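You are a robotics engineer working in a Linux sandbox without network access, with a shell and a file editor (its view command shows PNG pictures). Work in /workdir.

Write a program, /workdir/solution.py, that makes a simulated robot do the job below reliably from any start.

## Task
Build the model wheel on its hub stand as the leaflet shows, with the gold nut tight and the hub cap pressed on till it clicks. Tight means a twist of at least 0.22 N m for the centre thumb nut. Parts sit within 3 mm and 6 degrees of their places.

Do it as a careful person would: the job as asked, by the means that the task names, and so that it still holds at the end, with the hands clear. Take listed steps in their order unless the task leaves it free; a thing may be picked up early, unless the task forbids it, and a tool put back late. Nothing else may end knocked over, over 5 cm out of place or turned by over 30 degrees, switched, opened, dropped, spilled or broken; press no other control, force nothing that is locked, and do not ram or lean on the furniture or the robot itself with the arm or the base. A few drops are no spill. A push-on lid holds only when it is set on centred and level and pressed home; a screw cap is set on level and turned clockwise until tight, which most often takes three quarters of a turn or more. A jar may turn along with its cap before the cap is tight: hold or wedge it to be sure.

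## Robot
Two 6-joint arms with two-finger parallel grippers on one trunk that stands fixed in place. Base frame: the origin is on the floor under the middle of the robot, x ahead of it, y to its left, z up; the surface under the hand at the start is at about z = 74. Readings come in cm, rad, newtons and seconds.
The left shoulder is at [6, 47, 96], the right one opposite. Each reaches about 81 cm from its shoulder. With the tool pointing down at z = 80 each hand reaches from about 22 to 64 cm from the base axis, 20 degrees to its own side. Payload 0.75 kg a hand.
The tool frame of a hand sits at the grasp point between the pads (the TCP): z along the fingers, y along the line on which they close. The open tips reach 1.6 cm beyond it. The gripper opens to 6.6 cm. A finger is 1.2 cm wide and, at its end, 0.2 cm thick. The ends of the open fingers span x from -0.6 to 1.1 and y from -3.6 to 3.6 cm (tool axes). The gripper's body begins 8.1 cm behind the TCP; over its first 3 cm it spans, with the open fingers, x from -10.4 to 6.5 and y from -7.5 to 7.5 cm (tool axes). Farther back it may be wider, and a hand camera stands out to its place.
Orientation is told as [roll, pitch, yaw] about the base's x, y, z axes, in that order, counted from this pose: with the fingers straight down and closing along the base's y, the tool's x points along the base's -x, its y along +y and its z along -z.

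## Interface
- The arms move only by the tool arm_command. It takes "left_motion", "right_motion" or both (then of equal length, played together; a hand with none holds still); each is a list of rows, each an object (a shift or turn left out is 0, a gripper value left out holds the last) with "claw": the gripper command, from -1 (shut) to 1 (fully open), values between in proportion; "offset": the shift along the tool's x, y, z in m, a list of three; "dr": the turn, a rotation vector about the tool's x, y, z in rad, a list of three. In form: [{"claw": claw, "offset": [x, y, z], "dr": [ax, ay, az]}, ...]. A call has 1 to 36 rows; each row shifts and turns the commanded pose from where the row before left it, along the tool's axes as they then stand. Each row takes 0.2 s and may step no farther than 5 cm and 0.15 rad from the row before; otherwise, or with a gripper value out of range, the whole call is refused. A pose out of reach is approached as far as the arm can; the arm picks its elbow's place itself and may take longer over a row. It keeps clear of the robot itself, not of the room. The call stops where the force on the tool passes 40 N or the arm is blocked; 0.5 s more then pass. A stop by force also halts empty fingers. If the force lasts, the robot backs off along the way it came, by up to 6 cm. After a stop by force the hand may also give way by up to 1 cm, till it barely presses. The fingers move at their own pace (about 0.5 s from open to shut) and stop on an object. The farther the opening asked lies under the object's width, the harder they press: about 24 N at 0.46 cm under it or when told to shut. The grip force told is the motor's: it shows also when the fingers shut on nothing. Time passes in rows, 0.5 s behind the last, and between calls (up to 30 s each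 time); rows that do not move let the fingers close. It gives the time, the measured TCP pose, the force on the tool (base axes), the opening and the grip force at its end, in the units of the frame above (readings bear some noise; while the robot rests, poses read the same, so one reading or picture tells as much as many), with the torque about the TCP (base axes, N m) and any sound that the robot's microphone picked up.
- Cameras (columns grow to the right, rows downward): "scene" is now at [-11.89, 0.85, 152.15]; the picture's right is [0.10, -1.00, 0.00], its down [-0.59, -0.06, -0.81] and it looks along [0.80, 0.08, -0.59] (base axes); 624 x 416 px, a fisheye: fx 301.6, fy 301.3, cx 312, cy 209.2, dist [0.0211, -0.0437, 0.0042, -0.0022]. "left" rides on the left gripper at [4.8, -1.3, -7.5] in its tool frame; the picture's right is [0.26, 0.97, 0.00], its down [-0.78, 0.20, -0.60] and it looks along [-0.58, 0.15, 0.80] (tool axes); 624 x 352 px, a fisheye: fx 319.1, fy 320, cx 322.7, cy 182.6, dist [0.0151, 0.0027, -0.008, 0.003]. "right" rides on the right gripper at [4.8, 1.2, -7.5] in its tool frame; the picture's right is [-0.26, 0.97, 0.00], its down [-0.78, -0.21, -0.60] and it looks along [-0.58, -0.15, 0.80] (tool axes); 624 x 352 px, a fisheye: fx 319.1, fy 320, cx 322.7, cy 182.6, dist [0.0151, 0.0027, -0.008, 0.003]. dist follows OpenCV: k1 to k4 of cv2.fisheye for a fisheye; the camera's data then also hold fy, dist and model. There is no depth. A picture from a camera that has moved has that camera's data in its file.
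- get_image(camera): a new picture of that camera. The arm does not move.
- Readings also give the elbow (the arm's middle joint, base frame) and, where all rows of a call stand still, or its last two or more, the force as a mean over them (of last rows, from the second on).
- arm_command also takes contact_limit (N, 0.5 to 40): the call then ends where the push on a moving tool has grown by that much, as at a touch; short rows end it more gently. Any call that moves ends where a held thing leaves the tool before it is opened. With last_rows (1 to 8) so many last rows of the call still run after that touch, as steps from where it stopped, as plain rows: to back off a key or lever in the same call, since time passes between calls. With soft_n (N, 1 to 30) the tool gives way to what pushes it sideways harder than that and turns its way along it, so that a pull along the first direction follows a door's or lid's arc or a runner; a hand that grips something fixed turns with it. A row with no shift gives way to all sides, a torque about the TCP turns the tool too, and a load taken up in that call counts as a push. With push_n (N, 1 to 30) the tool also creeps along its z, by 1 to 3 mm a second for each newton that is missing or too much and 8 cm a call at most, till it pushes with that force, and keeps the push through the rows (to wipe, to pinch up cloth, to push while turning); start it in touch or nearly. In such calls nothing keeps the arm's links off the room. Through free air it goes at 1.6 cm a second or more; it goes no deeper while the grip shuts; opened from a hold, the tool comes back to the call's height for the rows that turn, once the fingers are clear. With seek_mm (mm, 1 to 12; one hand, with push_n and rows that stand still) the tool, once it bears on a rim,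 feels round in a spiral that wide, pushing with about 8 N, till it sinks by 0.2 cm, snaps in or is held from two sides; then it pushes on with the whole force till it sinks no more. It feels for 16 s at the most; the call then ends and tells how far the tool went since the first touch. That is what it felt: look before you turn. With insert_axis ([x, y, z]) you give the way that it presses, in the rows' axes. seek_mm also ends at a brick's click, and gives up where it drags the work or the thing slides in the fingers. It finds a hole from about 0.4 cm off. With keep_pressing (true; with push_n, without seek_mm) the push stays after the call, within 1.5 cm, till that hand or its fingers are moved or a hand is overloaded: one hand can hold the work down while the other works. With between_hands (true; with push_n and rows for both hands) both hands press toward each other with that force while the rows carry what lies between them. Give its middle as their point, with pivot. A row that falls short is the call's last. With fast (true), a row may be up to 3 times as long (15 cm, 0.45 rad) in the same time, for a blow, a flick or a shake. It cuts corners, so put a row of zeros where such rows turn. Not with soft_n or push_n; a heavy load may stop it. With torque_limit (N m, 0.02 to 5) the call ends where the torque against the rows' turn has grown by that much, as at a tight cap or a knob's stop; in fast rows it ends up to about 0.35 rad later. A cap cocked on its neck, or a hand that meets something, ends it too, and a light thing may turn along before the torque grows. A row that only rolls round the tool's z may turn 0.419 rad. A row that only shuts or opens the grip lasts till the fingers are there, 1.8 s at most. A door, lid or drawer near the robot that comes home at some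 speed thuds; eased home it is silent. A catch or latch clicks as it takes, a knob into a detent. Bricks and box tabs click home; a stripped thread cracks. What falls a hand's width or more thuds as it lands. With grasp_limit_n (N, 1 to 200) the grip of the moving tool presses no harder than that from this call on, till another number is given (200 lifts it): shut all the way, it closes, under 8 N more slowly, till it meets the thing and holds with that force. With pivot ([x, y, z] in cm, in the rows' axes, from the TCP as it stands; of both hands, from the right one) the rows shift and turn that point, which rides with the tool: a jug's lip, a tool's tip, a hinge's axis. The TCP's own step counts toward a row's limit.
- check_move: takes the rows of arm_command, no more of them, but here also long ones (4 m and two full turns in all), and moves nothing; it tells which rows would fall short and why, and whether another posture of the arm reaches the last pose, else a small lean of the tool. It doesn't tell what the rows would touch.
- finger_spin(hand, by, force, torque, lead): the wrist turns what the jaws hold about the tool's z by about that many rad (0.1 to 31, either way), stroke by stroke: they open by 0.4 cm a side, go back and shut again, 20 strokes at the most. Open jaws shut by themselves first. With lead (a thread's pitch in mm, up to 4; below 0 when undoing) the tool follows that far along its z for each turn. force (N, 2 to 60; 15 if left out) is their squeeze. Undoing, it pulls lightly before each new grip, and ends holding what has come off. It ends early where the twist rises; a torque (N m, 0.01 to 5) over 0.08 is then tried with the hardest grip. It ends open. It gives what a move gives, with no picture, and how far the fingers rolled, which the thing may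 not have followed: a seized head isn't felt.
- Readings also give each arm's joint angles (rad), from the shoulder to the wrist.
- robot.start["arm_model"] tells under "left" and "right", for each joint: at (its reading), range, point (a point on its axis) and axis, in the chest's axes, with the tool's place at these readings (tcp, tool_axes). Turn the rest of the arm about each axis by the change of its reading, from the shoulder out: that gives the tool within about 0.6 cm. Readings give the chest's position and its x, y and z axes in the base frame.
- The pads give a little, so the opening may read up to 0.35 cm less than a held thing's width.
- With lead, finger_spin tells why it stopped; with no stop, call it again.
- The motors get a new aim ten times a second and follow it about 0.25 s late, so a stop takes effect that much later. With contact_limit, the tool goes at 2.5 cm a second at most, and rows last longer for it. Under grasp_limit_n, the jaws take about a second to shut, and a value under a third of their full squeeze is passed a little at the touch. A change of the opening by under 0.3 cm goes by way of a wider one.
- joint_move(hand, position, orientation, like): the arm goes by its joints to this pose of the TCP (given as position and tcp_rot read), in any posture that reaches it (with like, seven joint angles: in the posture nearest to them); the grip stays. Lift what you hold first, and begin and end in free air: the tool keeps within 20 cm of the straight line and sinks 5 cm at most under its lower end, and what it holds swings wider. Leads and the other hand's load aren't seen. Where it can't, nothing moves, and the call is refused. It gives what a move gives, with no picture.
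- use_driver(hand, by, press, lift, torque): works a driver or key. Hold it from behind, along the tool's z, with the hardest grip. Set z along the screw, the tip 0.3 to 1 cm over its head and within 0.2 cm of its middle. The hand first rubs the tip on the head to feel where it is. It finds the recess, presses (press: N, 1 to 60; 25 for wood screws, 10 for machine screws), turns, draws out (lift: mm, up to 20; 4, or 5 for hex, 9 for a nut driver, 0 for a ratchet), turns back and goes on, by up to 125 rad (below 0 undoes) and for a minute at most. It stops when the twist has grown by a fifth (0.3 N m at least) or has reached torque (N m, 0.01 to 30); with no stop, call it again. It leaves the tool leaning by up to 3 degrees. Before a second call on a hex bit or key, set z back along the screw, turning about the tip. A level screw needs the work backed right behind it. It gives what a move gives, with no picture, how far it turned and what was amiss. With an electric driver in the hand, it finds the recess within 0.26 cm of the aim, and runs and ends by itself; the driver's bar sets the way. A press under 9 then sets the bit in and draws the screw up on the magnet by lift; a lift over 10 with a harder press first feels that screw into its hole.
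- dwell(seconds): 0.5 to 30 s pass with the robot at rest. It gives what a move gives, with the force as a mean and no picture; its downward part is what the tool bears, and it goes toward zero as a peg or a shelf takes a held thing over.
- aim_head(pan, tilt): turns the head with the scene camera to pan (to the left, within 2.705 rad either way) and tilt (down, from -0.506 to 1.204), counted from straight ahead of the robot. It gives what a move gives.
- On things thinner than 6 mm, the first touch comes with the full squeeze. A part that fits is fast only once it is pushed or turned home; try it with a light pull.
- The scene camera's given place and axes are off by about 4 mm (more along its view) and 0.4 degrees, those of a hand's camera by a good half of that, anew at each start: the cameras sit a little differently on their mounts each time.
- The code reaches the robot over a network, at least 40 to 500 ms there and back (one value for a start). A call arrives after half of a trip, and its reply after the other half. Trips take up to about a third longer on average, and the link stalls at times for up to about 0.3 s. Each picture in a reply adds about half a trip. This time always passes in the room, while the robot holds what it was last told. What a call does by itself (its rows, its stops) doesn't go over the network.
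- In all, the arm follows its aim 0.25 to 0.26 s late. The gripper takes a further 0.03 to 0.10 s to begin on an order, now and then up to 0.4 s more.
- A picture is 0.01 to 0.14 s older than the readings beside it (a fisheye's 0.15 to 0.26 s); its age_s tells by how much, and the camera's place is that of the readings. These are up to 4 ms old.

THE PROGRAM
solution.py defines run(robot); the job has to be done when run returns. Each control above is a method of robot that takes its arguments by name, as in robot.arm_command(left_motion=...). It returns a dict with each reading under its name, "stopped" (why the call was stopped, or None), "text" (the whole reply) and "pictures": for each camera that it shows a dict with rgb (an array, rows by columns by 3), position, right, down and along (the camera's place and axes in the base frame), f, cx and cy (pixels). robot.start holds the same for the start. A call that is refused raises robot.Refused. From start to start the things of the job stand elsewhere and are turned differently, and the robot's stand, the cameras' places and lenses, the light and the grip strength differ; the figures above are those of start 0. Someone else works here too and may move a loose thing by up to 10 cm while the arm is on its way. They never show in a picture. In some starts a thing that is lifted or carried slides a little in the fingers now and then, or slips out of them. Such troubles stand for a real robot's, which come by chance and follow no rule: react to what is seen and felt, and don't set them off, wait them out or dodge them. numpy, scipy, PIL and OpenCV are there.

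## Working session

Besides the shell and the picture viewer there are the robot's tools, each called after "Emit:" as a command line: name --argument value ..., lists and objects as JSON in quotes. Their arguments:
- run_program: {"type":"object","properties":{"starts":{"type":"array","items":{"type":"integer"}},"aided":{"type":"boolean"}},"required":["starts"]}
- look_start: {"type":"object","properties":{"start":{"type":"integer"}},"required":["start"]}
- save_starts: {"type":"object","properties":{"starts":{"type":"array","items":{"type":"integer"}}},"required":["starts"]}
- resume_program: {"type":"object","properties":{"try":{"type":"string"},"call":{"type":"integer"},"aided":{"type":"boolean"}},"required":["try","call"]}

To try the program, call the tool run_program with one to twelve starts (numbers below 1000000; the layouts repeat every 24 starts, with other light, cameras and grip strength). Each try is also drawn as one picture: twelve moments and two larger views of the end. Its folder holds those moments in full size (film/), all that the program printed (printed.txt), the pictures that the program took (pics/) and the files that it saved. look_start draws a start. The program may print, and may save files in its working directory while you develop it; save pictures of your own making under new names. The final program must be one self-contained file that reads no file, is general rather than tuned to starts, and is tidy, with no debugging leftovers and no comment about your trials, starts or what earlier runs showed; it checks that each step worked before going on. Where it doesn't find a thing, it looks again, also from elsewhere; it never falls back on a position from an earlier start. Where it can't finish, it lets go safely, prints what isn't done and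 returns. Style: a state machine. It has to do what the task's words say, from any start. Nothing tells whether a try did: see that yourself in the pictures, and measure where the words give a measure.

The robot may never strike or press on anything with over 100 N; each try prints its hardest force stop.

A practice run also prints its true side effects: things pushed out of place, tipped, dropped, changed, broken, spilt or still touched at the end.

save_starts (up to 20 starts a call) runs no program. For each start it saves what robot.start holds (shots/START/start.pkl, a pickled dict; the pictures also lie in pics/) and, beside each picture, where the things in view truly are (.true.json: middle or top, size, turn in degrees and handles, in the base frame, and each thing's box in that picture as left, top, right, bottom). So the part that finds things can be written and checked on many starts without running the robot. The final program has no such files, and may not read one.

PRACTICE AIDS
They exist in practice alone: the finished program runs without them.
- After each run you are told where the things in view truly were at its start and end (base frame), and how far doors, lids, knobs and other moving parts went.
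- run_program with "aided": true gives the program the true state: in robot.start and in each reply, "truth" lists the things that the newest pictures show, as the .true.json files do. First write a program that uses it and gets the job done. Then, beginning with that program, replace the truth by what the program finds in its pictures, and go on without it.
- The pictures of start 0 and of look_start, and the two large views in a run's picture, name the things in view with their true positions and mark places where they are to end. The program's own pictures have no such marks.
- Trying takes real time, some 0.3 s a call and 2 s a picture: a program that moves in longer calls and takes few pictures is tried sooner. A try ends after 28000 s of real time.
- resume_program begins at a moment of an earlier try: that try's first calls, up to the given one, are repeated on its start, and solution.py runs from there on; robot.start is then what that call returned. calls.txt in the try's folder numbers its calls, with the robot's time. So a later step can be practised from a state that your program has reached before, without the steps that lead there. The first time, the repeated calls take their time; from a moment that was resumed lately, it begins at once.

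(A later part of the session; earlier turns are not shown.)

Emit:
run_program --starts '[8]' --aided true

```text
start 8: the program ran to its end; ended at 24 s after 31 calls; force stops 0; side effects: none; picture: runs/004_start8/film.png
truly, at the start (base frame, cm): brake disc middle [52.0, 19.0, 76.0], turned -90.0 degrees; brake caliper middle [54.3, -7.2, 76.4], turned -131.0 degrees; wheel rim middle [53.5, -19.5, 77.0], turned -166.0 degrees; model tyre middle [39.0, 31.0, 76.9], turned -90.0 degrees; spacer collar middle [37.8, -14.2, 75.6], turned -137.0 degrees; spoke insert middle [55.3, -35.0, 76.2], turned -129.0 degrees; spoke insert middle [40.0, -24.2, 76.2], turned -30.0 degrees; spoke insert middle [32.6, -32.4, 76.2], turned -157.0 degrees; spoke insert middle [35.7, -43.4, 75.0], turned -77.0 degrees; spoke insert middle [42.3, -36.1, 76.2], turned 62.0 degrees; centre thumb nut middle [31.0, -16.1, 75.8], turned 81.0 degrees; hub cap middle [51.3, 26.8, 76.0], turned -149.0 degrees; hub stand middle [41.5, 0.5, 79.4], turned -90.0 degrees; wheel board middle [43.5, 0.5, 74.6], turned -90.0 degrees; wheel leaflet middle [77.0, 0.4, 87.3], turned -88.0 degrees
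truly, at the end (base frame, cm): brake disc middle [52.0, 19.0, 76.0], turned -90.0 degrees; brake caliper middle [54.3, -7.2, 76.4], turned -131.0 degrees; wheel rim middle [53.5, -19.5, 77.0], turned -166.0 degrees; model tyre middle [39.0, 31.0, 76.9], turned -90.0 degrees; spacer collar middle [37.8, -14.2, 75.6], turned -137.0 degrees; spoke insert middle [55.3, -35.0, 76.2], turned -129.0 degrees; spoke insert middle [40.0, -24.2, 76.2], turned -30.0 degrees; spoke insert middle [32.6, -32.4, 76.2], turned -157.0 degrees; spoke insert middle [35.7, -43.4, 75.0], turned -77.0 degrees; spoke insert middle [42.3, -36.1, 76.2], turned 62.0 degrees; centre thumb nut middle [31.0, -16.1, 75.8], turned 81.0 degrees; hub cap middle [51.3, 26.8, 76.0], turned -149.0 degrees; hub stand middle [41.5, 0.5, 79.4], turned -90.0 degrees; wheel board middle [43.5, 0.5, 74.6], turned -90.0 degrees; wheel leaflet middle [77.0, 0.4, 87.3], turned -88.0 degrees
10.14, 100.52] [0.011, -0.005, 0.002] [-2.9, 1.8, -4.1] 23.0
[44.39, 10.14, 101.0] [0.009, -0.007, 0.002] [-4.8, 4.8, -4.0] 23.8
{'stopped': None, 'text': 'left hand would fall short: row 1 (row 1: the arm is stretched; short by 48.0 cm and 0.0 rad; no clear posture reaches the last pose from here)', 'left hand would fall short': 'row 1 (row 1: the arm is stretched; short by 48.0 cm and 0.0 rad; no clear posture reaches the last pose from here)', 'truth': [{'name': 'brake disc', 'centre': [52.0, 19.0, 76.0], 'size': [9.2, 9.2, 1.6], 'yaw': -90.0, 'tilt': 0, 'foot_top_z': [75.2, 76.8]}, {'name': 'brake caliper', 'centre': [54.3, -7.2, 76.4], 'size': [2.5, 2.8, 2.4], 'yaw': -131.0, 'tilt': 0, 'foot_top_z': [75.2, 77.5]}, {'name': 'wheel rim', 'centre': [53.5, -19.5, 77.0], 'size': [15.2, 15.2, 3.6], 'yaw': -166.0, 'tilt': 0, 'foot_top_z':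 [75.2, 78.8]}, {'name': 'model tyre', 'centre': [39.0, 31.0, 76.9], 'size': [18.4, 18.4, 3.4], 'yaw': -90.0, 'tilt': 0, 'foot_top_z': [75.2, 78.6]}, {'name': 'spacer collar', 'centre': [37.8, -14.2, 75.6], 'size': [3.6, 3.6, 0.9], 'yaw': -137.0, 'tilt': 0, 'foot_top_z': [75.2, 76.1]}, {'name': 'spoke insert', 'centre': [55.3, -35.0, 76.2], 'size': [2.8, 6.9, 2.1], 'yaw': -129.0, 'tilt': 0, 'foot_top_z': [75.2, 77.3]}, {'name': 'spoke insert', 'centre': [40.0, -24.2, 76.2], 'size': [2.8, 6.9, 2.1], 'yaw': -30.0, 'tilt': 0, 'foot_top_z': [75.2, 77.3]}, {'name': 'spoke insert', 'centre': [32.6, -32.4, 76.2], 'size': [2.8, 6.9, 2.1], 'yaw': -157.0, 'tilt': 0, 'foot_top_z': [75.2, 77.3]}, {'name': 'spoke insert', 'centre': [35.7, -43.4, 75.0], 'size': [2.8, 6.9, 2.1], 'yaw': -77.0, 'tilt': 0, 'foot_top_z': [74.0, 76.1]}, {'name': 'spoke insert', 'centre': [42.3, -36.1, 76.2], 'size': [2.8, 6.9, 2.1], 'yaw': 62.0, 'tilt': 0, 'foot_top_z': [75.2, 77.3]}, {'name': 'centre thumb nut', 'centre': [31.0, -16.1, 75.8], 'size': [3.5, 3.5, 1.3], 'yaw': 81.0, 'tilt': 0, 'foot_top_z': [75.2, 76.5]}, {'name': 'hub cap', 'centre': [51.3, 26.8, 76.0], 'size': [2.5, 2.5, 1.6], 'yaw': -149.0, 'tilt': 0, 'foot_top_z': [75.2, 76.7]}, {'name': 'hub stand', 'centre': [41.5, 0.5, 79.4], 'size': [15.0, 15.0, 8.4], 'yaw': -90.0, 'tilt': 0, 'foot_top_z': [75.2, 83.6]}, {'name': 'wheel board', 'centre': [43.5, 0.5, 74.6], 'size': [82.0, 31.0, 1.2], 'yaw': -90.0, 'tilt': 0, 'foot_top_z': [74.0, 75.2]}, {'name': 'wheel leaflet', 'centre': [77.0, 0.4, 87.3], 'size': [42.0, 19.3, 26.5], 'yaw': -88.0, 'tilt': 0, 'foot_top_z': [74.0, 100.5]}], 'pictures': {}}
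```

```bash
cd /workdir/runs/004_start8; ls . pics film; cut -c1-400 printed.txt | head -90; cat calls.txt | cut -c1-200 | head -20
```

```text
.:
calls.txt
film
film.png
pics
printed.txt
solution.py

film:
00_0s.png
01_0s.png
02_5s.png
03_5s.png
04_12s.png
05_12s.png
06_18s.png
07_18s.png
08_23s.png
09_23s.png
10_24s.png
11_24s.png

pics:
000_left.json
000_left.png
000_right.json
000_right.png
000_scene.json
000_scene.png
005_left.json
005_left.png
007_left.json
007_left.png
009_left.json
009_left.png
011_left.json
011_left.png
013_left.json
013_left.png
015_left.json
015_left.png
/workdir/runs/004_start8 ['.link', 'solution.py', 'printed.txt', 'pics'] True 3.13.15 (main, Aug  5 2026, 12:25:43) [GCC 15.3.0] 2
['Refused', 'start']
go right [ 30. -35. 100.] [0, 0, 0] -> [30.13, -34.82, 99.92] [0.0, 0.0, 0.0] [4.9, 2.4, 1.3] None 2.0 []
time_s: 2.0
left_position: [32.18, 14.55, 104.3]
left_tcp_rot: [0.012, 0.01, -0.003]
left_force: [0.1, -0.3, 0.1]
left_wrist_torque: [0.0, 0.09, -0.02]
left_width: 6.6
left_finger_force: 0.2
left_joint angles: [0.892, 0.208, 0.0, 1.358, 0.002, 1.593, 0.888]
left_elbow: [13.58, 37.6, 124.1]
right_position: [30.13, -34.82, 99.92]
right_tcp_rot: [0.0, 0.0, 0.0]
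right_force: [4.9, 2.4, 1.3]
right_wrist_torque: [-0.11, 0.02, 0.03]
right_width: 6.6
right_finger_force: 0.1
right_joint angles: [0.468, -0.267, 0.0, 2.061, 0.0, 1.349, 0.468]
right_elbow: [4.01, -48.0, 126.51]
right joints allow a turn about the tool's z of: [2.443, -3.491]
chest position: [-0.01, 0.01, 95.99]
chest axes: [[1.0, 0.0, 0.0], [0.0, 1.0, 0.0], [0.0, 0.0, 1.0]]
head pan, tilt: [-0.339, 1.201]
dict_keys(['stopped', 'text', 'time_s', 'left_position', 'left_tcp_rot', 'left_force', 'left_wrist_torque', 'left_width', 'left_finger_force', 'left_joint angles', 'left_elbow', 'right_position', 'right_tcp_rot', 'right_force', 'right_wrist_torque', 'right_width', 'right_finger_force', 'right_joint angles', 'right_elbow', "right joints allow a turn about the tool's z of", 'chest position', 'chest 
go left [ 50.  10. 100.] [0, -0.4, 0] -> [49.6, 10.1, 99.85] [0.005, -0.389, -0.007] [-7.5, 7.8, -2.9] None 4.0 []
go left [62. 12. 99.] [0, -0.4, 0] -> [57.66, 11.23, 100.09] [-0.02, -0.415, 0.017] [-1.8, 1.5, 1.4] None 5.3 []
go left [62.  0. 99.] [0, -0.4, 0] -> [57.56, 11.27, 99.39] [-0.005, -0.402, 0.009] [-5.7, 4.6, -0.7] None 6.2 []
go left [ 62. -10.  99.] [0, -0.4, 0] -> [57.56, 11.27, 99.42] [-0.005, -0.402, 0.009] [-5.6, 4.6, 0.0] None 7.1 []
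go left [ 59. -10.  91.] [0, -0.4, 0] -> [57.5, 11.07, 99.25] [-0.007, -0.401, 0.009] [-3.2, 3.9, -0.6] None 8.0 []
go left [59.  0. 91.] [0, -0.4, 0] -> [57.45, 10.8, 98.96] [-0.007, -0.4, 0.005] [-4.7, 3.8, -0.3] None 8.9 []
go left [59. 12. 91.] [0, -0.4, 0] -> [58.8, 11.82, 90.19] [0.007, -0.386, -0.009] [11.3, -9.6, 1.5] None 10.2 []
taken
go left [ 45.  10. 100.] [0, 0, 0] -> [45.09, 10.06, 99.14] [0.017, 0.0, 0.0] [1.2, -1.5, -4.0] None 12.1 []
[45.09, 10.05, 99.26] [0.016, 0.0, 0.0] 12.9
[45.09, 10.05, 99.3] [0.016, 0.0, 0.0] 13.7
[45.09, 10.04, 99.31] [0.014, -0.002, 0.0] 14.5
[45.05, 10.07, 99.63] [0.011, -0.005, 0.002] [13.9, -13.0, 4.8] 15.2
[45.0, 10.09, 99.69] [0.011, -0.005, 0.004] [13.9, -13.4, 4.0] 16.0
[44.9, 10.06, 99.66] [0.011, -0.005, 0.002] [13.7, -12.5, 4.4] 16.8
[44.82, 10.01, 99.63] [0.011, -0.005, 0.002] [13.4, -12.7, 3.6] 17.6
[44.76, 10.08, 99.63] [0.01, -0.007, 0.002] [12.9, -12.4, 3.6] 18.4
[44.64, 10.07, 99.62] [0.009, -0.007, 0.002] [13.0, -13.7, 4.5] 19.1
[44.55, 10.04, 99.65] [0.011, -0.005, 0.002] [6.7, -6.8, 0.2] 19.9
[44.47, 10.12, 99.69] [0.014, -0.002, 0.002] [-1.2, 1.7, -4.5] 20.7
[44.41, 10.13, 99.94] [0.014, 0.0, 0.002] [-0.9, 1.1, -4.6] 21.5
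[44.43, 10.09, 100.44] [0.011, -0.005, 0.002] [-2.4, 3.7, -4.5] 22.2
[44.42, 10.14, 100.52] [0.011, -0.005, 0.002] [-2.9, 1.8, -4.1] 23.0
[44.39, 10.14, 101.0] [0.009, -0.007, 0.002] [-4.8, 4.8, -4.0] 23.8
{'stopped': None, 'text': 'left hand would fall short: row 1 (row 1: the arm is stretched; short by 48.0 cm and 0.0 rad; no clear posture reaches the last pose from here)', 'left hand would fall short': 'row 1 (row 1: the arm is stretched; short by 48.0 cm and 0.0 rad; no clear posture reaches the last pose from here)', 'truth': [{'name': 'brake disc', 'centre': [52.0, 19.0, 76.0], 'size': [9.2, 9
1 2.0 s arm_command
2 4.0 s arm_command
3 5.3 s arm_command
4 5.4 s get_image
5 6.2 s arm_command
6 6.3 s get_image
7 7.1 s arm_command
8 7.2 s get_image
9 8.0 s arm_command
10 8.1 s get_image
11 8.9 s arm_command
12 9.0 s get_image
13 10.2 s arm_command
14 10.3 s get_image
15 12.1 s arm_command
16 12.9 s arm_command
17 13.7 s arm_command
18 14.5 s arm_command
19 15.2 s arm_command
20 16.0 s arm_command
```

View /workdir/runs/004_start8/film.png

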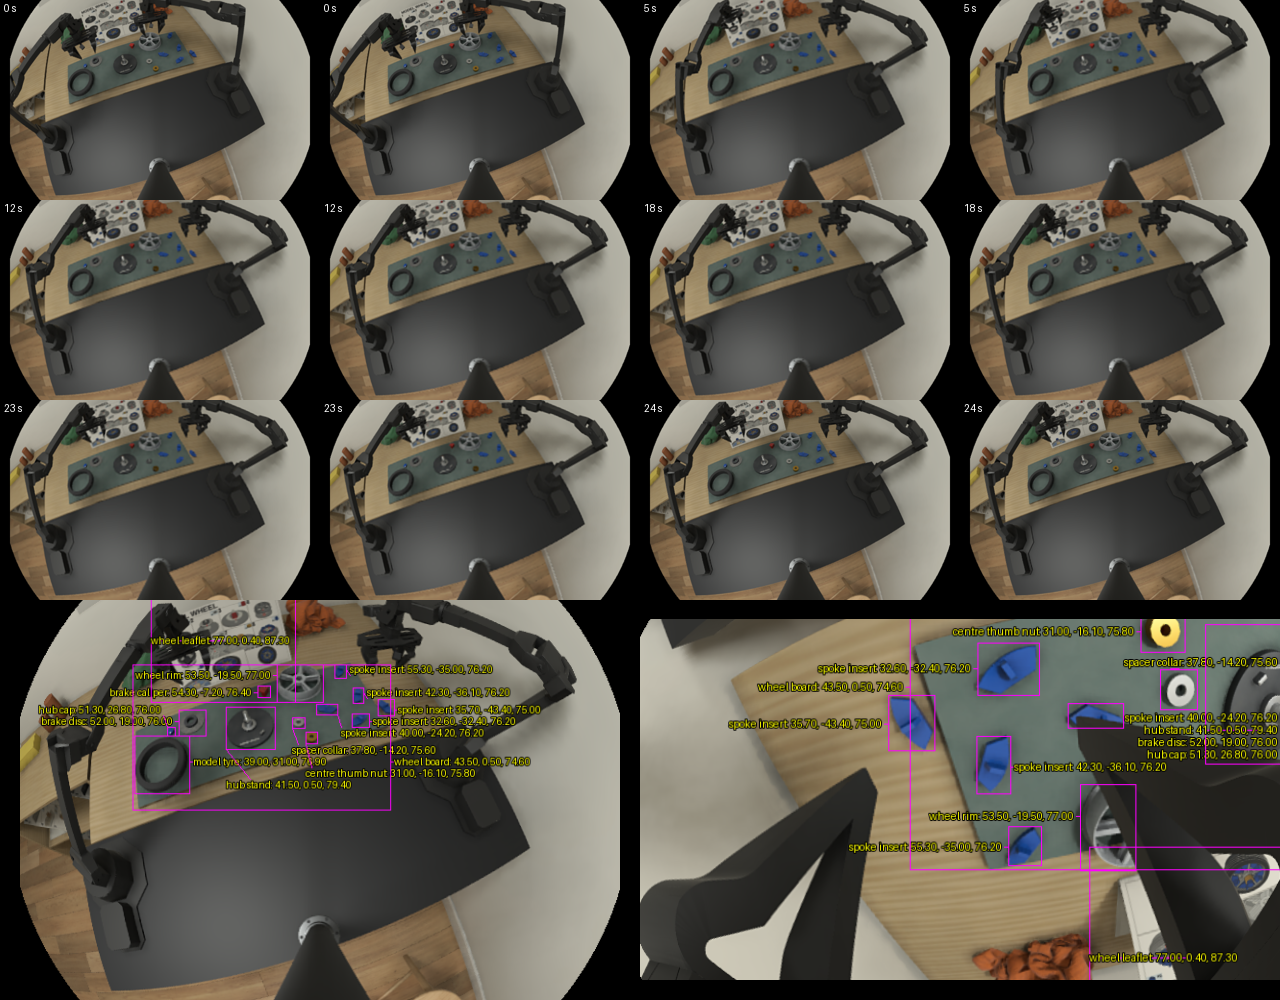

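```bash
cd /workdir; python3 -c "
import cv2,numpy as np
a=[cv2.imread(f'runs/004_start8/pics/{k}_left.png')[::-1,::-1] for k in ('005','015')]
cv2.imwrite('v/leaf.png',cv2.resize(np.vstack(a),None,fx=2.4,fy=2.4,interpolation=cv2.INTER_CUBIC))
"
```

```text
(no output)
```

View /workdir/v/leaf.png

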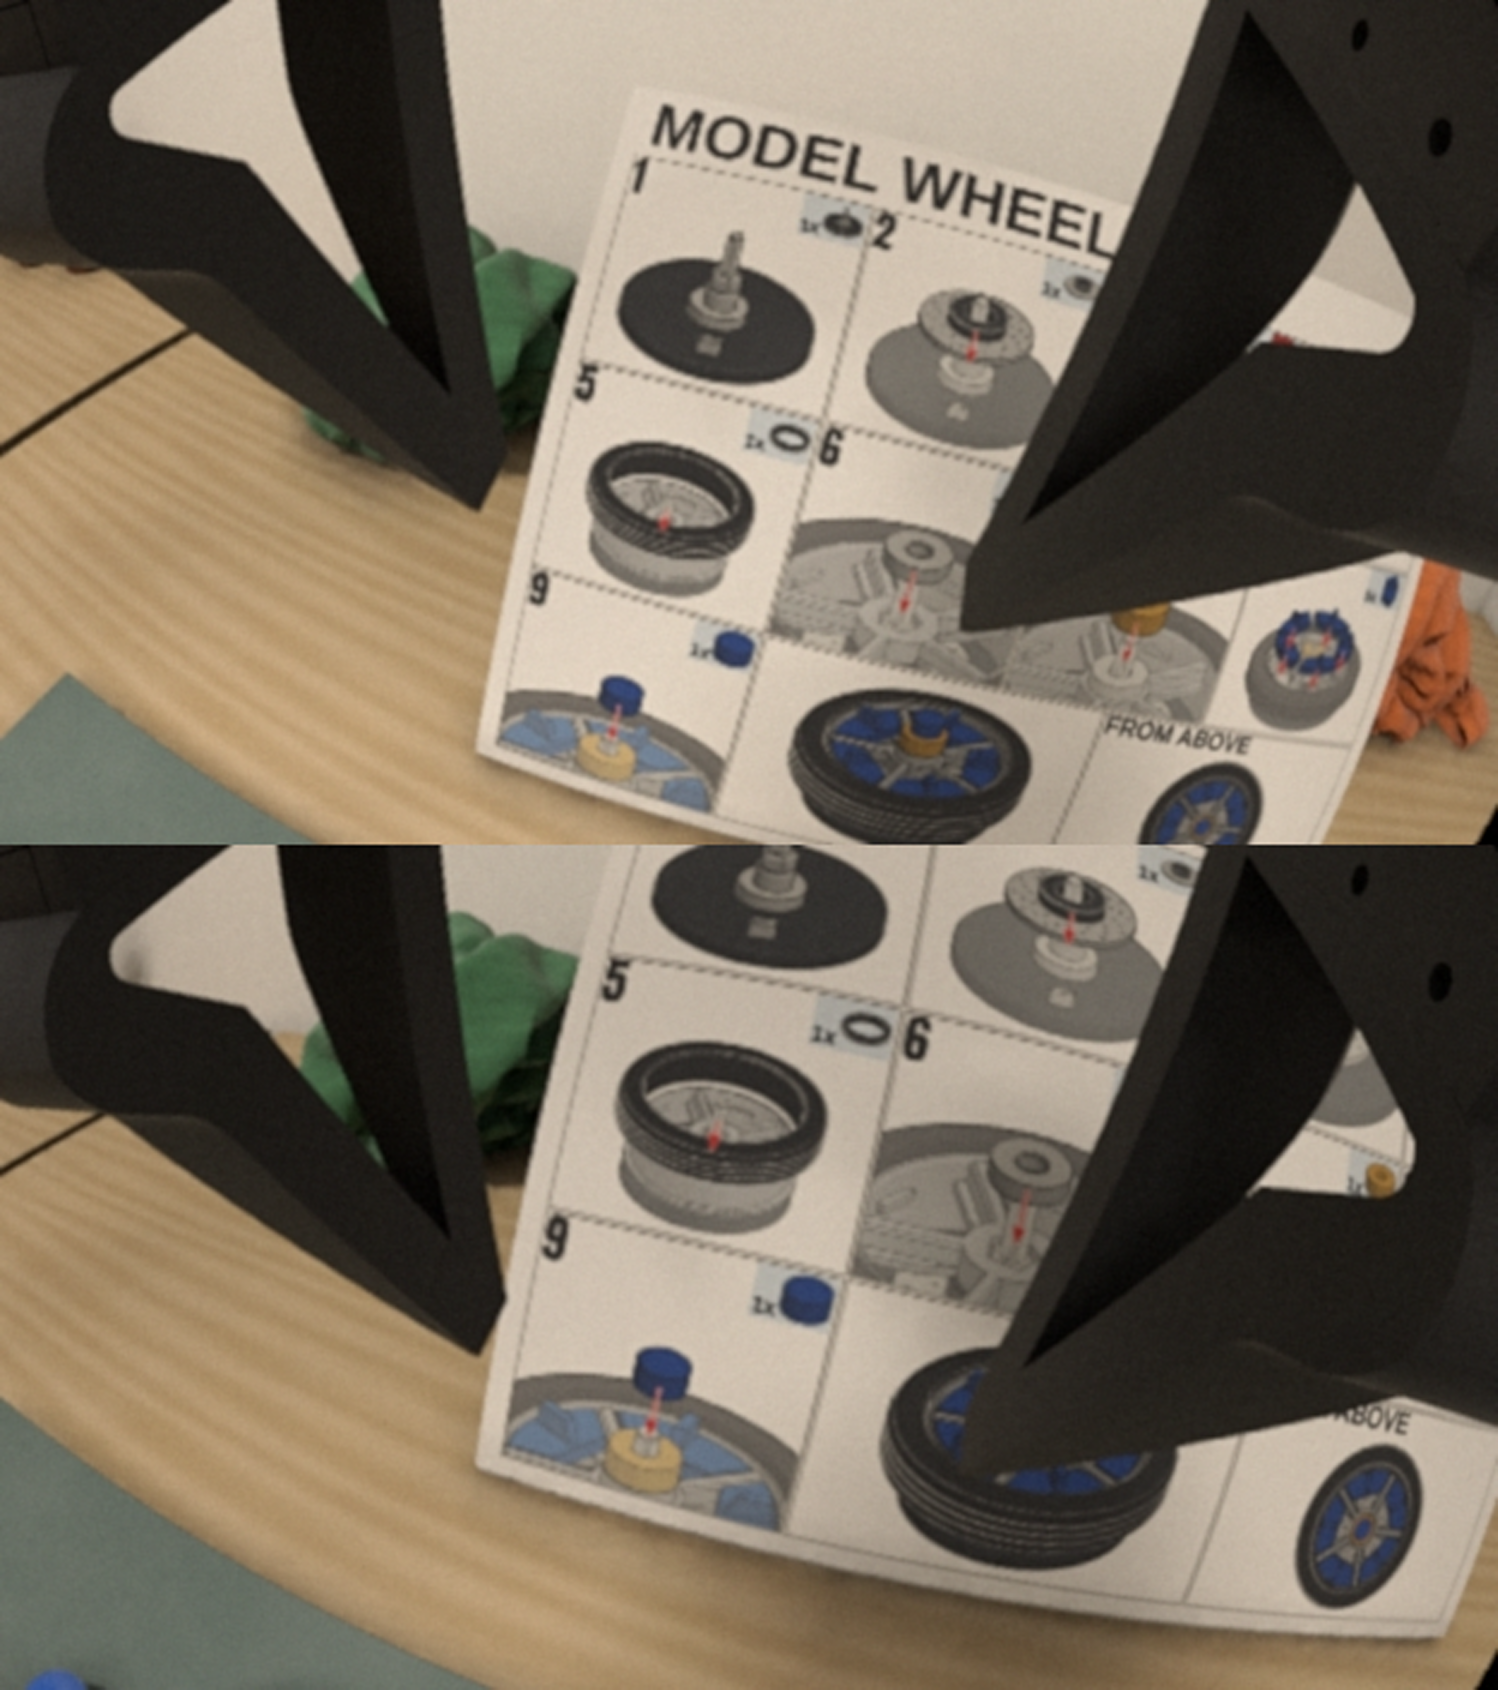

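```bash
cd /workdir; cat > lib.py <<'EOF'
import numpy as np, os, sys, pickle, cv2
from scipy.spatial.transform import Rotation as Ro
R0=np.diag([-1.,1,-1])
def rot(rpy): return Ro.from_euler('xyz',rpy).as_matrix()@R0
def rv(v): return Ro.from_rotvec(v).as_matrix()
def Rz(a): return rv([0,0,a])
def Ry(a): return rv([0,a,0])
def Rx(a): return rv([a,0,0])
def lg(R): return Ro.from_matrix(R).as_rotvec()
SH={'left':np.array([6,47,96.]),'right':np.array([6,-47,96.])}
def azim(h,p): return np.arctan2(p[1]-SH[h][1],p[0]-SH[h][0])
def tool(az,tilt,spin=0): return Rz(az)@Ry(-tilt)@Rz(spin)@R0
def wdist(h,p,R): return np.linalg.norm(np.array(p)-19.97*R[:,2]-SH[h])
class Dev:
    def __init__(s,robot):
        s.rb=robot; s.r=robot.start; s.log=[]; s.truth=robot.start.get('truth',[])
        s.keep('start',{},robot.start)
    def keep(s,name,kw,r):
        s.log.append((name,kw,r))
    def call(s,name,**kw):
        r=getattr(s.rb,name)(**kw); s.keep(name,kw,r)
        if 'left_position' in r: s.r=r
        if 'truth' in r: s.truth=r['truth']
        return r
    def save(s): pickle.dump(s.log,open('log.pkl','wb'))
    def pose(s,h): return np.array(s.r[h+'_position']),rot(s.r[h+'_tcp_rot'])
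    def rows(s,p0,Ra,p,Rb,claw=None,step=3,astep=0.12,hold=0):
        v=lg(Ra.T@Rb); p=np.array(p,float)
        n=int(max(1,np.ceil(np.linalg.norm(p-p0)/step),np.ceil(np.linalg.norm(v)/astep)))
        rows=[];R=Ra
        for i in range(n):
            rows.append({'offset':list(R.T@(p-p0)/n/100),'dr':list(v/n)})
            if claw is not None: rows[-1]['claw']=claw
            R=R@rv(v/n)
        return rows+[{}]*hold
    def go(s,h,p,R,claw=None,step=3,hold=0,quiet=False,**kw):
        p0,Ra=s.pose(h)
        rows=s.rows(p0,Ra,p,R,claw,step,hold=hold)
        for i in range(0,len(rows),36):
            r=s.call('arm_command',**{h+'_motion':rows[i:i+36]},**kw)
        p1,R1=s.pose(h)
        if not quiet: print('go',h,np.round(p,2),'err',np.round(p1-p,2),np.round(np.degrees(lg(R1@R.T)),1),'F',r[h+'_force'],'w',r[h+'_width'],r['stopped'],r['time_s'],'wd %.1f'%wdist(h,p,R))
        return r
    def pic(s,c):
        r=s.call('get_image',camera=c); print('pic',len(s.log)-1,c); return r['pictures'][c]
    def things(s,name): return [t for t in s.truth if name in t['name']]
EOF
cat > solution.py <<'EOF'
import sys; sys.path.insert(0,'/workdir')
from lib import *
def run(robot):
    d=Dev(robot)
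    try: main(d)
    finally: d.save()
def main(d):
    T={t['name']:np.array(t['centre']) for t in d.truth}
    def look(h,target,tilt,dist,az=None,spin=0):
        az=azim(h,target) if az is None else az
        R=tool(az,tilt,spin)
        cam=np.array([4.8,-1.3 if h=='left' else 1.2,-7.5]); dr=np.array([-0.33,0.1 if h=='left' else -0.1,0.94])
        p=np.array(target)-R@(cam+dist*dr)
        d.go(h,p,R,hold=1); d.pic(h)
    d.go('left',[30,30,100],tool(-0.5,0))
    d.go('right',[45,-15,98],tool(0.3,0.5))
    for tg in ([80,-5,92],[80,-15,92],[75,-15,85],[75,-5,85]):
        look('right',tg,1.0,16,az=0.3)
    d.go('right',[45,-15,98],tool(0.7,0.3))
    s=T['hub stand']
    look('right',s,0.1,22); look('right',s+[0,0,1],0.5,15); look('right',s+[0,0,1],0.85,14)
    look('right',s+[-5,-3,-2],0.5,14,az=0.3)
    d.go('right',[40,-15,95],tool(0.7,0.3))
    s=T['wheel rim']
    look('right',s,0.0,22); look('right',s,0.0,14); look('right',s,0.6,15)
    for n in ('brake caliper','spacer collar','centre thumb nut'):
        d.go('right',T[n]+[-3,0,12],tool(0.7,0.2))
        look('right',T[n],0.25 if 'cal' in n else 0,12); look('right',T[n],0.6,11.5)
    s=np.array([32.6,-32.4,76.2])
    d.go('right',s+[-3,0,12],tool(0.7,0.2))
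    look('right',s,-0.2,12); look('right',s,0.6,11.5); look('right',s,0.5,11.5,az=-0.8)
    d.go('right',[30,-30,100],tool(0.5,0))
    for n in ('brake disc','hub cap','model tyre'):
        d.go('left',T[n]+[-3,0,14],tool(-0.5,0.2))
        look('left',T[n],0,13 if 'tyre' not in n else 23); look('left',T[n],0.6,12 if 'tyre' not in n else 20)
    d.go('left',[35,15,98],tool(-0.5,0))
    look('left',T['hub stand'],0.6,15)
    d.go('left',[35,15,98],tool(-0.5,0))
EOF
```

```text
(no output)
```

Emit:
run_program --starts '[8]' --aided true

```text
start 8: the program ran to its end; ended at 74 s after 68 calls; force stops 0; side effects: none; picture: runs/005_start8/film.png
truly, at the start (base frame, cm): brake disc middle [52.0, 19.0, 76.0], turned -90.0 degrees; brake caliper middle [54.3, -7.2, 76.4], turned -131.0 degrees; wheel rim middle [53.5, -19.5, 77.0], turned -166.0 degrees; model tyre middle [39.0, 31.0, 76.9], turned -90.0 degrees; spacer collar middle [37.8, -14.2, 75.6], turned -137.0 degrees; spoke insert middle [55.3, -35.0, 76.2], turned -129.0 degrees; spoke insert middle [40.0, -24.2, 76.2], turned -30.0 degrees; spoke insert middle [32.6, -32.4, 76.2], turned -157.0 degrees; spoke insert middle [35.7, -43.4, 75.0], turned -77.0 degrees; spoke insert middle [42.3, -36.1, 76.2], turned 62.0 degrees; centre thumb nut middle [31.0, -16.1, 75.8], turned 81.0 degrees; hub cap middle [51.3, 26.8, 76.0], turned -149.0 degrees; hub stand middle [41.5, 0.5, 79.4], turned -90.0 degrees; wheel board middle [43.5, 0.5, 74.6], turned -90.0 degrees; wheel leaflet middle [77.0, 0.4, 87.3], turned -88.0 degrees
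truly, at the end (base frame, cm): brake disc middle [52.0, 19.0, 76.0], turned -90.0 degrees; brake caliper middle [54.3, -7.2, 76.4], turned -131.0 degrees; wheel rim middle [53.1, -20.0, 77.0], turned -164.0 degrees; model tyre middle [39.0, 31.0, 76.9], turned -90.0 degrees; spacer collar middle [37.8, -14.2, 75.6], turned -137.0 degrees; spoke insert middle [55.3, -35.0, 76.2], turned -129.0 degrees; spoke insert middle [40.0, -24.2, 76.2], turned -30.0 degrees; spoke insert middle [32.6, -32.4, 76.2], turned -157.0 degrees; spoke insert middle [35.7, -43.4, 75.0], turned -77.0 degrees; spoke insert middle [42.3, -36.1, 76.2], turned 62.0 degrees; centre thumb nut middle [31.0, -16.1, 75.8], turned 81.0 degrees; hub cap middle [51.3, 26.8, 76.0], turned -149.0 degrees; hub stand middle [41.5, 0.5, 79.4], turned -90.0 degrees; wheel board middle [43.5, 0.5, 74.6], turned -90.0 degrees
ight [ 37.11 -14.98  78.9 ] err [-0.02  0.01 -0.71] [-0.6  0.6  0.1] F [3.5, 4.3, -5.2] w 6.6 None 35.6 wd 33.4
pic 36 right
go right [ 28.  -16.1  87.8] err [ 0.06 -0.52 -0.28] [-0.2 -0.3  0.2] F [1.1, 0.8, -4.5] w 6.6 None 37.3 wd 35.9
go right [ 31.53 -15.45  79.58] err [0.   0.38 0.98] [ 1.  -0.8 -0.2] F [-5.2, -4.5, 1.5] w 6.6 None 38.7 wd 40.7
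pic 39 right
go right [ 30.39 -16.94  79.1 ] err [ 0.05  0.24 -0.35] [-0.2  0.6  0.2] F [2.0, 2.1, -3.4] w 6.6 None 40.6 wd 27.4
pic 41 right
go right [ 29.6 -32.4  88.2] err [ 0.63 13.16 -7.96] [ 13.4 -13.3   8.9] F [2.4, 3.8, -6.3] w 6.6 None 41.9 wd 26.6
go right [ 33.98 -31.64  79.74] err [-3.81 12.21  0.42] [ 26.  -32.1  19.6] F [3.9, 2.4, -5.3] w 6.6 None 42.6 wd 36.0
pic 44 right
go right [ 31.71 -32.94  79.5 ] err [0.01 0.12 0.06] [ 0.9  0.2 -0.2] F [3.3, 0.9, -4.2] w 6.6 None 44.8 wd 18.0
pic 46 right
go right [ 32.07 -31.93  79.59] err [-0.04 -0.1   0.16] [ 0.2 -0.3  0.8] F [-3.5, -3.8, 2.7] w 6.6 None 47.9 wd 29.3
pic 48 right
go right [ 30 -30 100] err [ 0.29 -0.17 -2.32] [-3.  -3.4 -7. ] F [1.5, -0.2, -4.8] w 6.6 None 51.0 wd 37.9
go left [49. 19. 90.] err [-0.52  0.01  0.11] [0.1 0.6 0.1] F [-6.5, 5.1, 0.6] w 6.6 None 53.3 wd 49.3
go left [52.44 18.73 80.72] err [ 0.39 -0.23  0.17] [-0.1 -0.7 -0.1] F [-10.8, 6.9, 1.0] w 6.6 None 54.9 wd 54.6
pic 52 left
go left [50.82 19.83 79.59] err [ 0.01 -0.02 -0.95] [ 0.2  1.3 -0.3] F [5.9, -4.2, -4.4] w 6.6 None 56.8 wd 41.1
pic 54 left
go left [48.3 26.8 90. ] err [-0.46  0.21 -0.31] [-0.   0.2  0.3] F [-0.1, 0.2, -3.4] w 6.6 None 58.5 wd 45.0
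go left [51.77 26.59 80.72] err [ 0.27 -0.24  1.19] [-0.6 -1.3 -0.5] F [-8.9, 3.8, 1.2] w 6.6 None 60.1 wd 50.3
pic 57 left
go left [50.02 27.48 79.59] err [ 0.24  0.02 -0.74] [0.3 0.6 0.3] F [7.2, -2.4, -4.0] w 6.6 None 62.0 wd 36.9
pic 59 left
go left [36.  31.  90.9] err [0.19 0.05 0.31] [-0.3 -0.8  0.4] F [6.7, -3.1, -1.6] w 6.6 None 64.0 wd 33.3
go left [36.05 31.32 91.02] err [-0.57  0.09  0.23] [-0.1 -0.1 -0.6] F [-6.2, 3.7, -0.2] w 6.6 None 65.2 wd 37.1
pic 62 left
go left [31.62 33.8  85.21] err [ 0.63 -0.27  0.29] [0.6 1.5 0.3] F [4.7, -2.8, -1.6] w 6.6 None 66.9 wd 18.4
pic 64 left
go left [35 15 98] err [-0.41  0.49 -0.26] [ 0.4 -0.6 -0.2] F [-3.8, 5.7, -2.0] w 6.6 None 69.2 wd 48.5
go left [39.    3.44 84.76] err [ 0.48 -0.34  0.71] [-0.3 -0.   0.2] F [1.3, -1.2, 3.6] w 6.6 None 71.4 wd 43.7
pic 67 left
go left [35 15 98] err [-0.31  0.11 -1.5 ] [ 1.2  0.7 -0.5] F [0.0, 0.2, -4.0] w 6.6 None 73.5 wd 48.5
```

```bash
cd /workdir/runs; cat $(ls -d */ | tail -1)printed.txt | cut -c1-200
```

```text
go left [ 30  30 100] err [ 0.17 -0.17 -0.06] [0.2 0.4 0.1] F [4.1, -4.7, 0.9] w 6.6 None 1.8 wd 37.9
go right [ 45 -15  98] err [-0.07  0.07 -0.64] [-0.5  1.3 -0.1] F [6.5, 5.8, -1.0] w 6.6 None 3.4 wd 46.1
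go right [73.57 -6.57 95.67] err [-4.12 -1.09  1.09] [-0.8  3.4  0.3] F [-7.1, -5.4, -0.2] w 6.6 None 5.9 wd 63.4
pic 4 right
go right [ 73.57 -16.57  95.67] err [ 0.13 -0.24 -1.92] [-0.4  1.1 -0.4] F [16.5, 8.7, -1.9] w 6.6 None 7.6 wd 58.4
pic 6 right
go right [ 68.57 -16.57  88.67] err [0.02 0.17 0.25] [-0.1 -0.1  0.1] F [9.0, 5.4, -5.4] w 6.6 None 9.1 wd 53.1
pic 8 right
go right [68.57 -6.57 88.67] err [0.04 0.17 2.01] [ 0.5 -1.4  0.4] F [-11.2, -8.5, 1.4] w 6.6 None 10.8 wd 58.6
pic 10 right
go right [ 45 -15  98] err [ 0.34 -0.01 -0.81] [-0.2 -0.1 -0.5] F [6.6, 6.1, 0.2] w 6.6 None 13.3 wd 49.3
go right [38.45 -1.92 92.27] err [-0.49 -0.04  0.92] [ 0.1 -0.4  0.3] F [-7.4, -10.1, -1.1] w 6.6 None 15.4 wd 55.9
pic 13 right
go right [39.29 -1.96 86.12] err [-0.01 -0.09 -1.24] [-1.1  1.1  0.2] F [6.3, 8.6, -3.7] w 6.6 None 17.1 wd 47.1
pic 15 right
go right [38.87 -2.69 84.27] err [0.11 0.04 0.1 ] [ 0.2 -0.1 -0.3] F [5.3, 5.9, -4.4] w 6.6 None 18.8 wd 40.2
pic 17 right
go right [34.   -3.06 82.45] err [4.86 0.32 1.87] [ 11.4 -16.6  34. ] F [5.5, 4.9, -5.0] w 6.6 None 19.7 wd 45.4
pic 19 right
go right [ 40 -15  95] err [-1.19 11.6  -9.88] [ 21.6 -20.1  10.7] F [4.6, 5.2, -4.4] w 6.6 None 20.8 wd 44.6
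go right [ 50.87 -19.87  90.18] err [-12.02  16.35  -5.  ] [ 31.  -35.1  19.6] F [5.3, 5.6, -5.4] w 6.6 None 21.6 wd 54.3
pic 22 right
go right [ 53.56 -19.24  82.66] err [-14.61  15.42   2.38] [ 30.6 -34.7  19.6] F [3.2, 2.9, -4.4] w 6.6 None 22.8 wd 55.5
pic 24 right
go right [ 50.02 -21.17  82.36] err [-5.93  8.97  1.25] [ 5.3 -3.6 10. ] F [1.5, 3.0, -5.5] w 6.6 None 24.8 wd 39.9
pic 26 right
go right [51.3 -7.2 88.4] err [-0.23  0.51  1.26] [-0.1 -1.1  0.5] F [-8.7, -9.2, -0.8] w 6.6 None 26.8 wd 57.6
go right [54.21 -7.28 80.27] err [ 0.04 -0.1   0.07] [-0.4  0.   0. ] F [-10.1, -7.5, 1.3] w 6.6 None 28.4 wd 57.6
pic 29 right
go right [53.53 -7.9  79.7 ] err [-0.05  0.13 -1.1 ] [-0.4  0.2  0.6] F [7.9, 6.8, -1.7] w 6.6 None 29.9 wd 50.3
pic 31 right
go right [ 34.8 -14.2  87.6] err [0.21 0.18 0.19] [ 0.2 -0.3 -0.6] F [5.2, 6.1, -2.9] w 6.6 None 32.2 wd 41.3
go right [ 38.38 -13.6   79.38] err [-0.25 -0.13  0.68] [ 0.4 -0.3 -0.2] F [-5.2, -5.7, 0.6] w 6.6 None 33.8 wd 46.6
pic 34 right
go right [ 37.11 -14.98  78.9 ] err [-0.02  0.01 -0.71] [-0.6  0.6  0.1] F [3.5, 4.3, -5.2] w 6.6 None 35.6 wd 33.4
pic 36 right
go right [ 28.  -16.1  87.8] err [ 0.06 -0.52 -0.28] [-0.2 -0.3  0.2] F [1.1, 0.8, -4.5] w 6.6 None 37.3 wd 35.9
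go right [ 31.53 -15.45  79.58] err [0.   0.38 0.98] [ 1.  -0.8 -0.2] F [-5.2, -4.5, 1.5] w 6.6 None 38.7 wd 40.7
pic 39 right
go right [ 30.39 -16.94  79.1 ] err [ 0.05  0.24 -0.35] [-0.2  0.6  0.2] F [2.0, 2.1, -3.4] w 6.6 None 40.6 wd 27.4
pic 41 right
go right [ 29.6 -32.4  88.2] err [ 0.63 13.16 -7.96] [ 13.4 -13.3   8.9] F [2.4, 3.8, -6.3] w 6.6 None 41.9 wd 26.6
go right [ 33.98 -31.64  79.74] err [-3.81 12.21  0.42] [ 26.  -32.1  19.6] F [3.9, 2.4, -5.3] w 6.6 None 42.6 wd 36.0
pic 44 right
go right [ 31.71 -32.94  79.5 ] err [0.01 0.12 0.06] [ 0.9  0.2 -0.2] F [3.3, 0.9, -4.2] w 6.6 None 44.8 wd 18.0
pic 46 right
go right [ 32.07 -31.93  79.59] err [-0.04 -0.1   0.16] [ 0.2 -0.3  0.8] F [-3.5, -3.8, 2.7] w 6.6 None 47.9 wd 29.3
pic 48 right
go right [ 30 -30 100] err [ 0.29 -0.17 -2.32] [-3.  -3.4 -7. ] F [1.5, -0.2, -4.8] w 6.6 None 51.0 wd 37.9
go left [49. 19. 90.] err [-0.52  0.01  0.11] [0.1 0.6 0.1] F [-6.5, 5.1, 0.6] w 6.6 None 53.3 wd 49.3
go left [52.44 18.73 80.72] err [ 0.39 -0.23  0.17] [-0.1 -0.7 -0.1] F [-10.8, 6.9, 1.0] w 6.6 None 54.9 wd 54.6
pic 52 left
go left [50.82 19.83 79.59] err [ 0.01 -0.02 -0.95] [ 0.2  1.3 -0.3] F [5.9, -4.2, -4.4] w 6.6 None 56.8 wd 41.1
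pic 54 left
go left [48.3 26.8 90. ] err [-0.46  0.21 -0.31] [-0.   0.2  0.3] F [-0.1, 0.2, -3.4] w 6.6 None 58.5 wd 45.0
go left [51.77 26.59 80.72] err [ 0.27 -0.24  1.19] [-0.6 -1.3 -0.5] F [-8.9, 3.8, 1.2] w 6.6 None 60.1 wd 50.3
pic 57 left
go left [50.02 27.48 79.59] err [ 0.24  0.02 -0.74] [0.3 0.6 0.3] F [7.2, -2.4, -4.0] w 6.6 None 62.0 wd 36.9
pic 59 left
go left [36.  31.  90.9] err [0.19 0.05 0.31] [-0.3 -0.8  0.4] F [6.7, -3.1, -1.6] w 6.6 None 64.0 wd 33.3
go left [36.05 31.32 91.02] err [-0.57  0.09  0.23] [-0.1 -0.1 -0.6] F [-6.2, 3.7, -0.2] w 6.6 None 65.2 wd 37.1
pic 62 left
go left [31.62 33.8  85.21] err [ 0.63 -0.27  0.29] [0.6 1.5 0.3] F [4.7, -2.8, -1.6] w 6.6 None 66.9 wd 18.4
pic 64 left
go left [35 15 98] err [-0.41  0.49 -0.26] [ 0.4 -0.6 -0.2] F [-3.8, 5.7, -2.0] w 6.6 None 69.2 wd 48.5
go left [39.    3.44 84.76] err [ 0.48 -0.34  0.71] [-0.3 -0.   0.2] F [1.3, -1.2, 3.6] w 6.6 None 71.4 wd 43.7
pic 67 left
go left [35 15 98] err [-0.31  0.11 -1.5 ] [ 1.2  0.7 -0.5] F [0.0, 0.2, -4.0] w 6.6 None 73.5 wd 48.5
```

```bash
cd /workdir; cat > mont.py <<'EOF'
import sys,pickle,cv2,numpy as np
run=sys.argv[1]; out=sys.argv[2]; cols=int(sys.argv[3]); sc=float(sys.argv[4]); ids=[int(a) for a in sys.argv[5:]]
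L=pickle.load(open(f'runs/{run}/log.pkl','rb'))
ims=[]
for i in ids:
    for c,p in L[i][2]['pictures'].items():
        im=p['rgb'][:,:,::-1]
        if c!='scene': im=im[::-1,::-1]
        im=cv2.resize(im,None,fx=sc,fy=sc,interpolation=cv2.INTER_CUBIC)
        cv2.putText(im,str(i),(5,20),0,0.7,(0,255,255),2); ims.append(im)
H=max(i.shape[0] for i in ims); ims=[cv2.copyMakeBorder(i,0,H-i.shape[0],0,0,0) for i in ims]
while len(ims)%cols: ims.append(ims[0]*0)
cv2.imwrite(f'v/{out}.png',np.vstack([np.hstack(ims[k:k+cols]) for k in range(0,len(ims),cols)]))
EOF
python3 mont.py 005_start8 a 2 1.6 4 6 8 10; python3 mont.py 005_start8 b 2 1.6 13 15 17 67;  python3 mont.py 005_start8 c 2 1.5 26 29 31 34 36 39
python3 -c "
import pickle
L=pickle.load(open('runs/005_start8/log.pkl','rb'))
for i in list(range(12,28))+list(range(38,50)):
    if L[i][0]=='arm_command': print(i,L[i][2]['right_joint angles'],[l for l in L[i][2]['text'].split('\n') if not l.startswith(('left_','right_','time','chest','head'))])
"
```

```text
12 [0.956, 0.67, 0.0, 0.993, -0.007, 1.375, 0.023] ["right joints allow a turn about the tool's z of: [2.967, -2.967]"]
14 [0.932, 0.565, 0.0, 1.548, 0.007, 0.553, -0.005] ["right joints allow a turn about the tool's z of: [2.967, -2.967]"]
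16 [0.934, 0.504, 0.0, 1.885, 0.044, -0.099, -0.038] ["right joints allow a turn about the tool's z of: [3.142, -3.142]"]
18 [0.944, 0.503, 0.0, 1.887, 0.34, -0.098, -0.309] ["right hand out of reach, approached as far as the arm can: row 1 (row 1: the arm can't take that pose from this posture; short by 0.7 cm and 0.087 rad)", "right joints allow a turn about the tool's z of: [3.491, -2.793]"]
20 [0.932, 0.469, 0.0, 1.89, 0.552, -0.037, -0.517] ["right hand out of reach, approached as far as the arm can: row 1 (row 1: the arm can't take that pose from this posture; short by 1.6 cm and 0.052 rad)", "right joints allow a turn about the tool's z of: [4.189, -2.793]"]
21 [0.932, 0.466, 0.0, 1.892, 0.579, -0.035, -0.545] ["right hand out of reach, approached as far as the arm can: row 1 (row 1: the arm can't take that pose from this posture; short by 2.4 cm and 0.105 rad)", "right joints allow a turn about the tool's z of: [4.712, -2.793]"]
23 [0.923, 0.464, 0.0, 1.892, 0.665, -0.023, -0.634] ["right hand out of reach, approached as far as the arm can: row 1 (row 1: the arm can't take that pose from this posture; short by 2.5 cm and 0.105 rad)", "right joints allow a turn about the tool's z of: [5.236, -3.142]"]
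25 [0.737, 0.436, 0.0, 1.948, 0.169, 0.052, -0.117] ['right hand out of reach, approached as far as the arm can: row 4 (row 4: joint 4, 6 at its end (1 is at the shoulder); short by 2.3 cm and 0.052 rad)', "right joints allow a turn about the tool's z of: [5.934, -0.175]"]
27 [0.735, 0.843, 0.0, 0.806, -0.019, 1.281, 0.026] ["right joints allow a turn about the tool's z of: [2.967, -2.967]"]
38 [0.897, 0.44, 0.0, 1.864, -0.002, 0.815, 0.01] ["right joints allow a turn about the tool's z of: [2.967, -2.967]"]
40 [0.888, 0.323, 0.0, 2.384, -0.058, -0.155, 0.054] ["right joints allow a turn about the tool's z of: [2.967, -2.094]"]
42 [0.848, 0.227, 0.0, 2.421, -0.229, -0.035, 0.222] ["right hand out of reach, approached as far as the arm can: row 2 (row 2: the arm can't take that pose from this posture; short by 2.2 cm and 0.052 rad)", "right joints allow a turn about the tool's z of: [2.967, -4.014]"]
43 [0.848, 0.225, 0.0, 2.421, -0.257, -0.021, 0.248] ["right hand out of reach, approached as far as the arm can: row 1 (row 1: the arm can't take that pose from this posture; short by 1.7 cm and 0.105 rad)", "right joints allow a turn about the tool's z of: [3.142, -4.363]"]
45 [0.492, 0.138, 0.0, 2.733, -0.051, -0.332, 0.052] ["right joints allow a turn about the tool's z of: [2.967, -2.269]"]
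47 [0.846, 0.276, 0.0, 2.34, 2.337, -0.728, -0.841] ["right joints allow a turn about the tool's z of: [3.84, -2.094]"]
49 [0.658, -0.173, 0.0, 2.049, 3.06, -1.258, -2.836] ['right hand out of reach, approached as far as the arm can: row 12 (row 12: joint 4 at its end (1 is at the shoulder); short by 1.7 cm and 0.14 rad)', "right joints allow a turn about the tool's z of: [5.76, -0.175]"]
```

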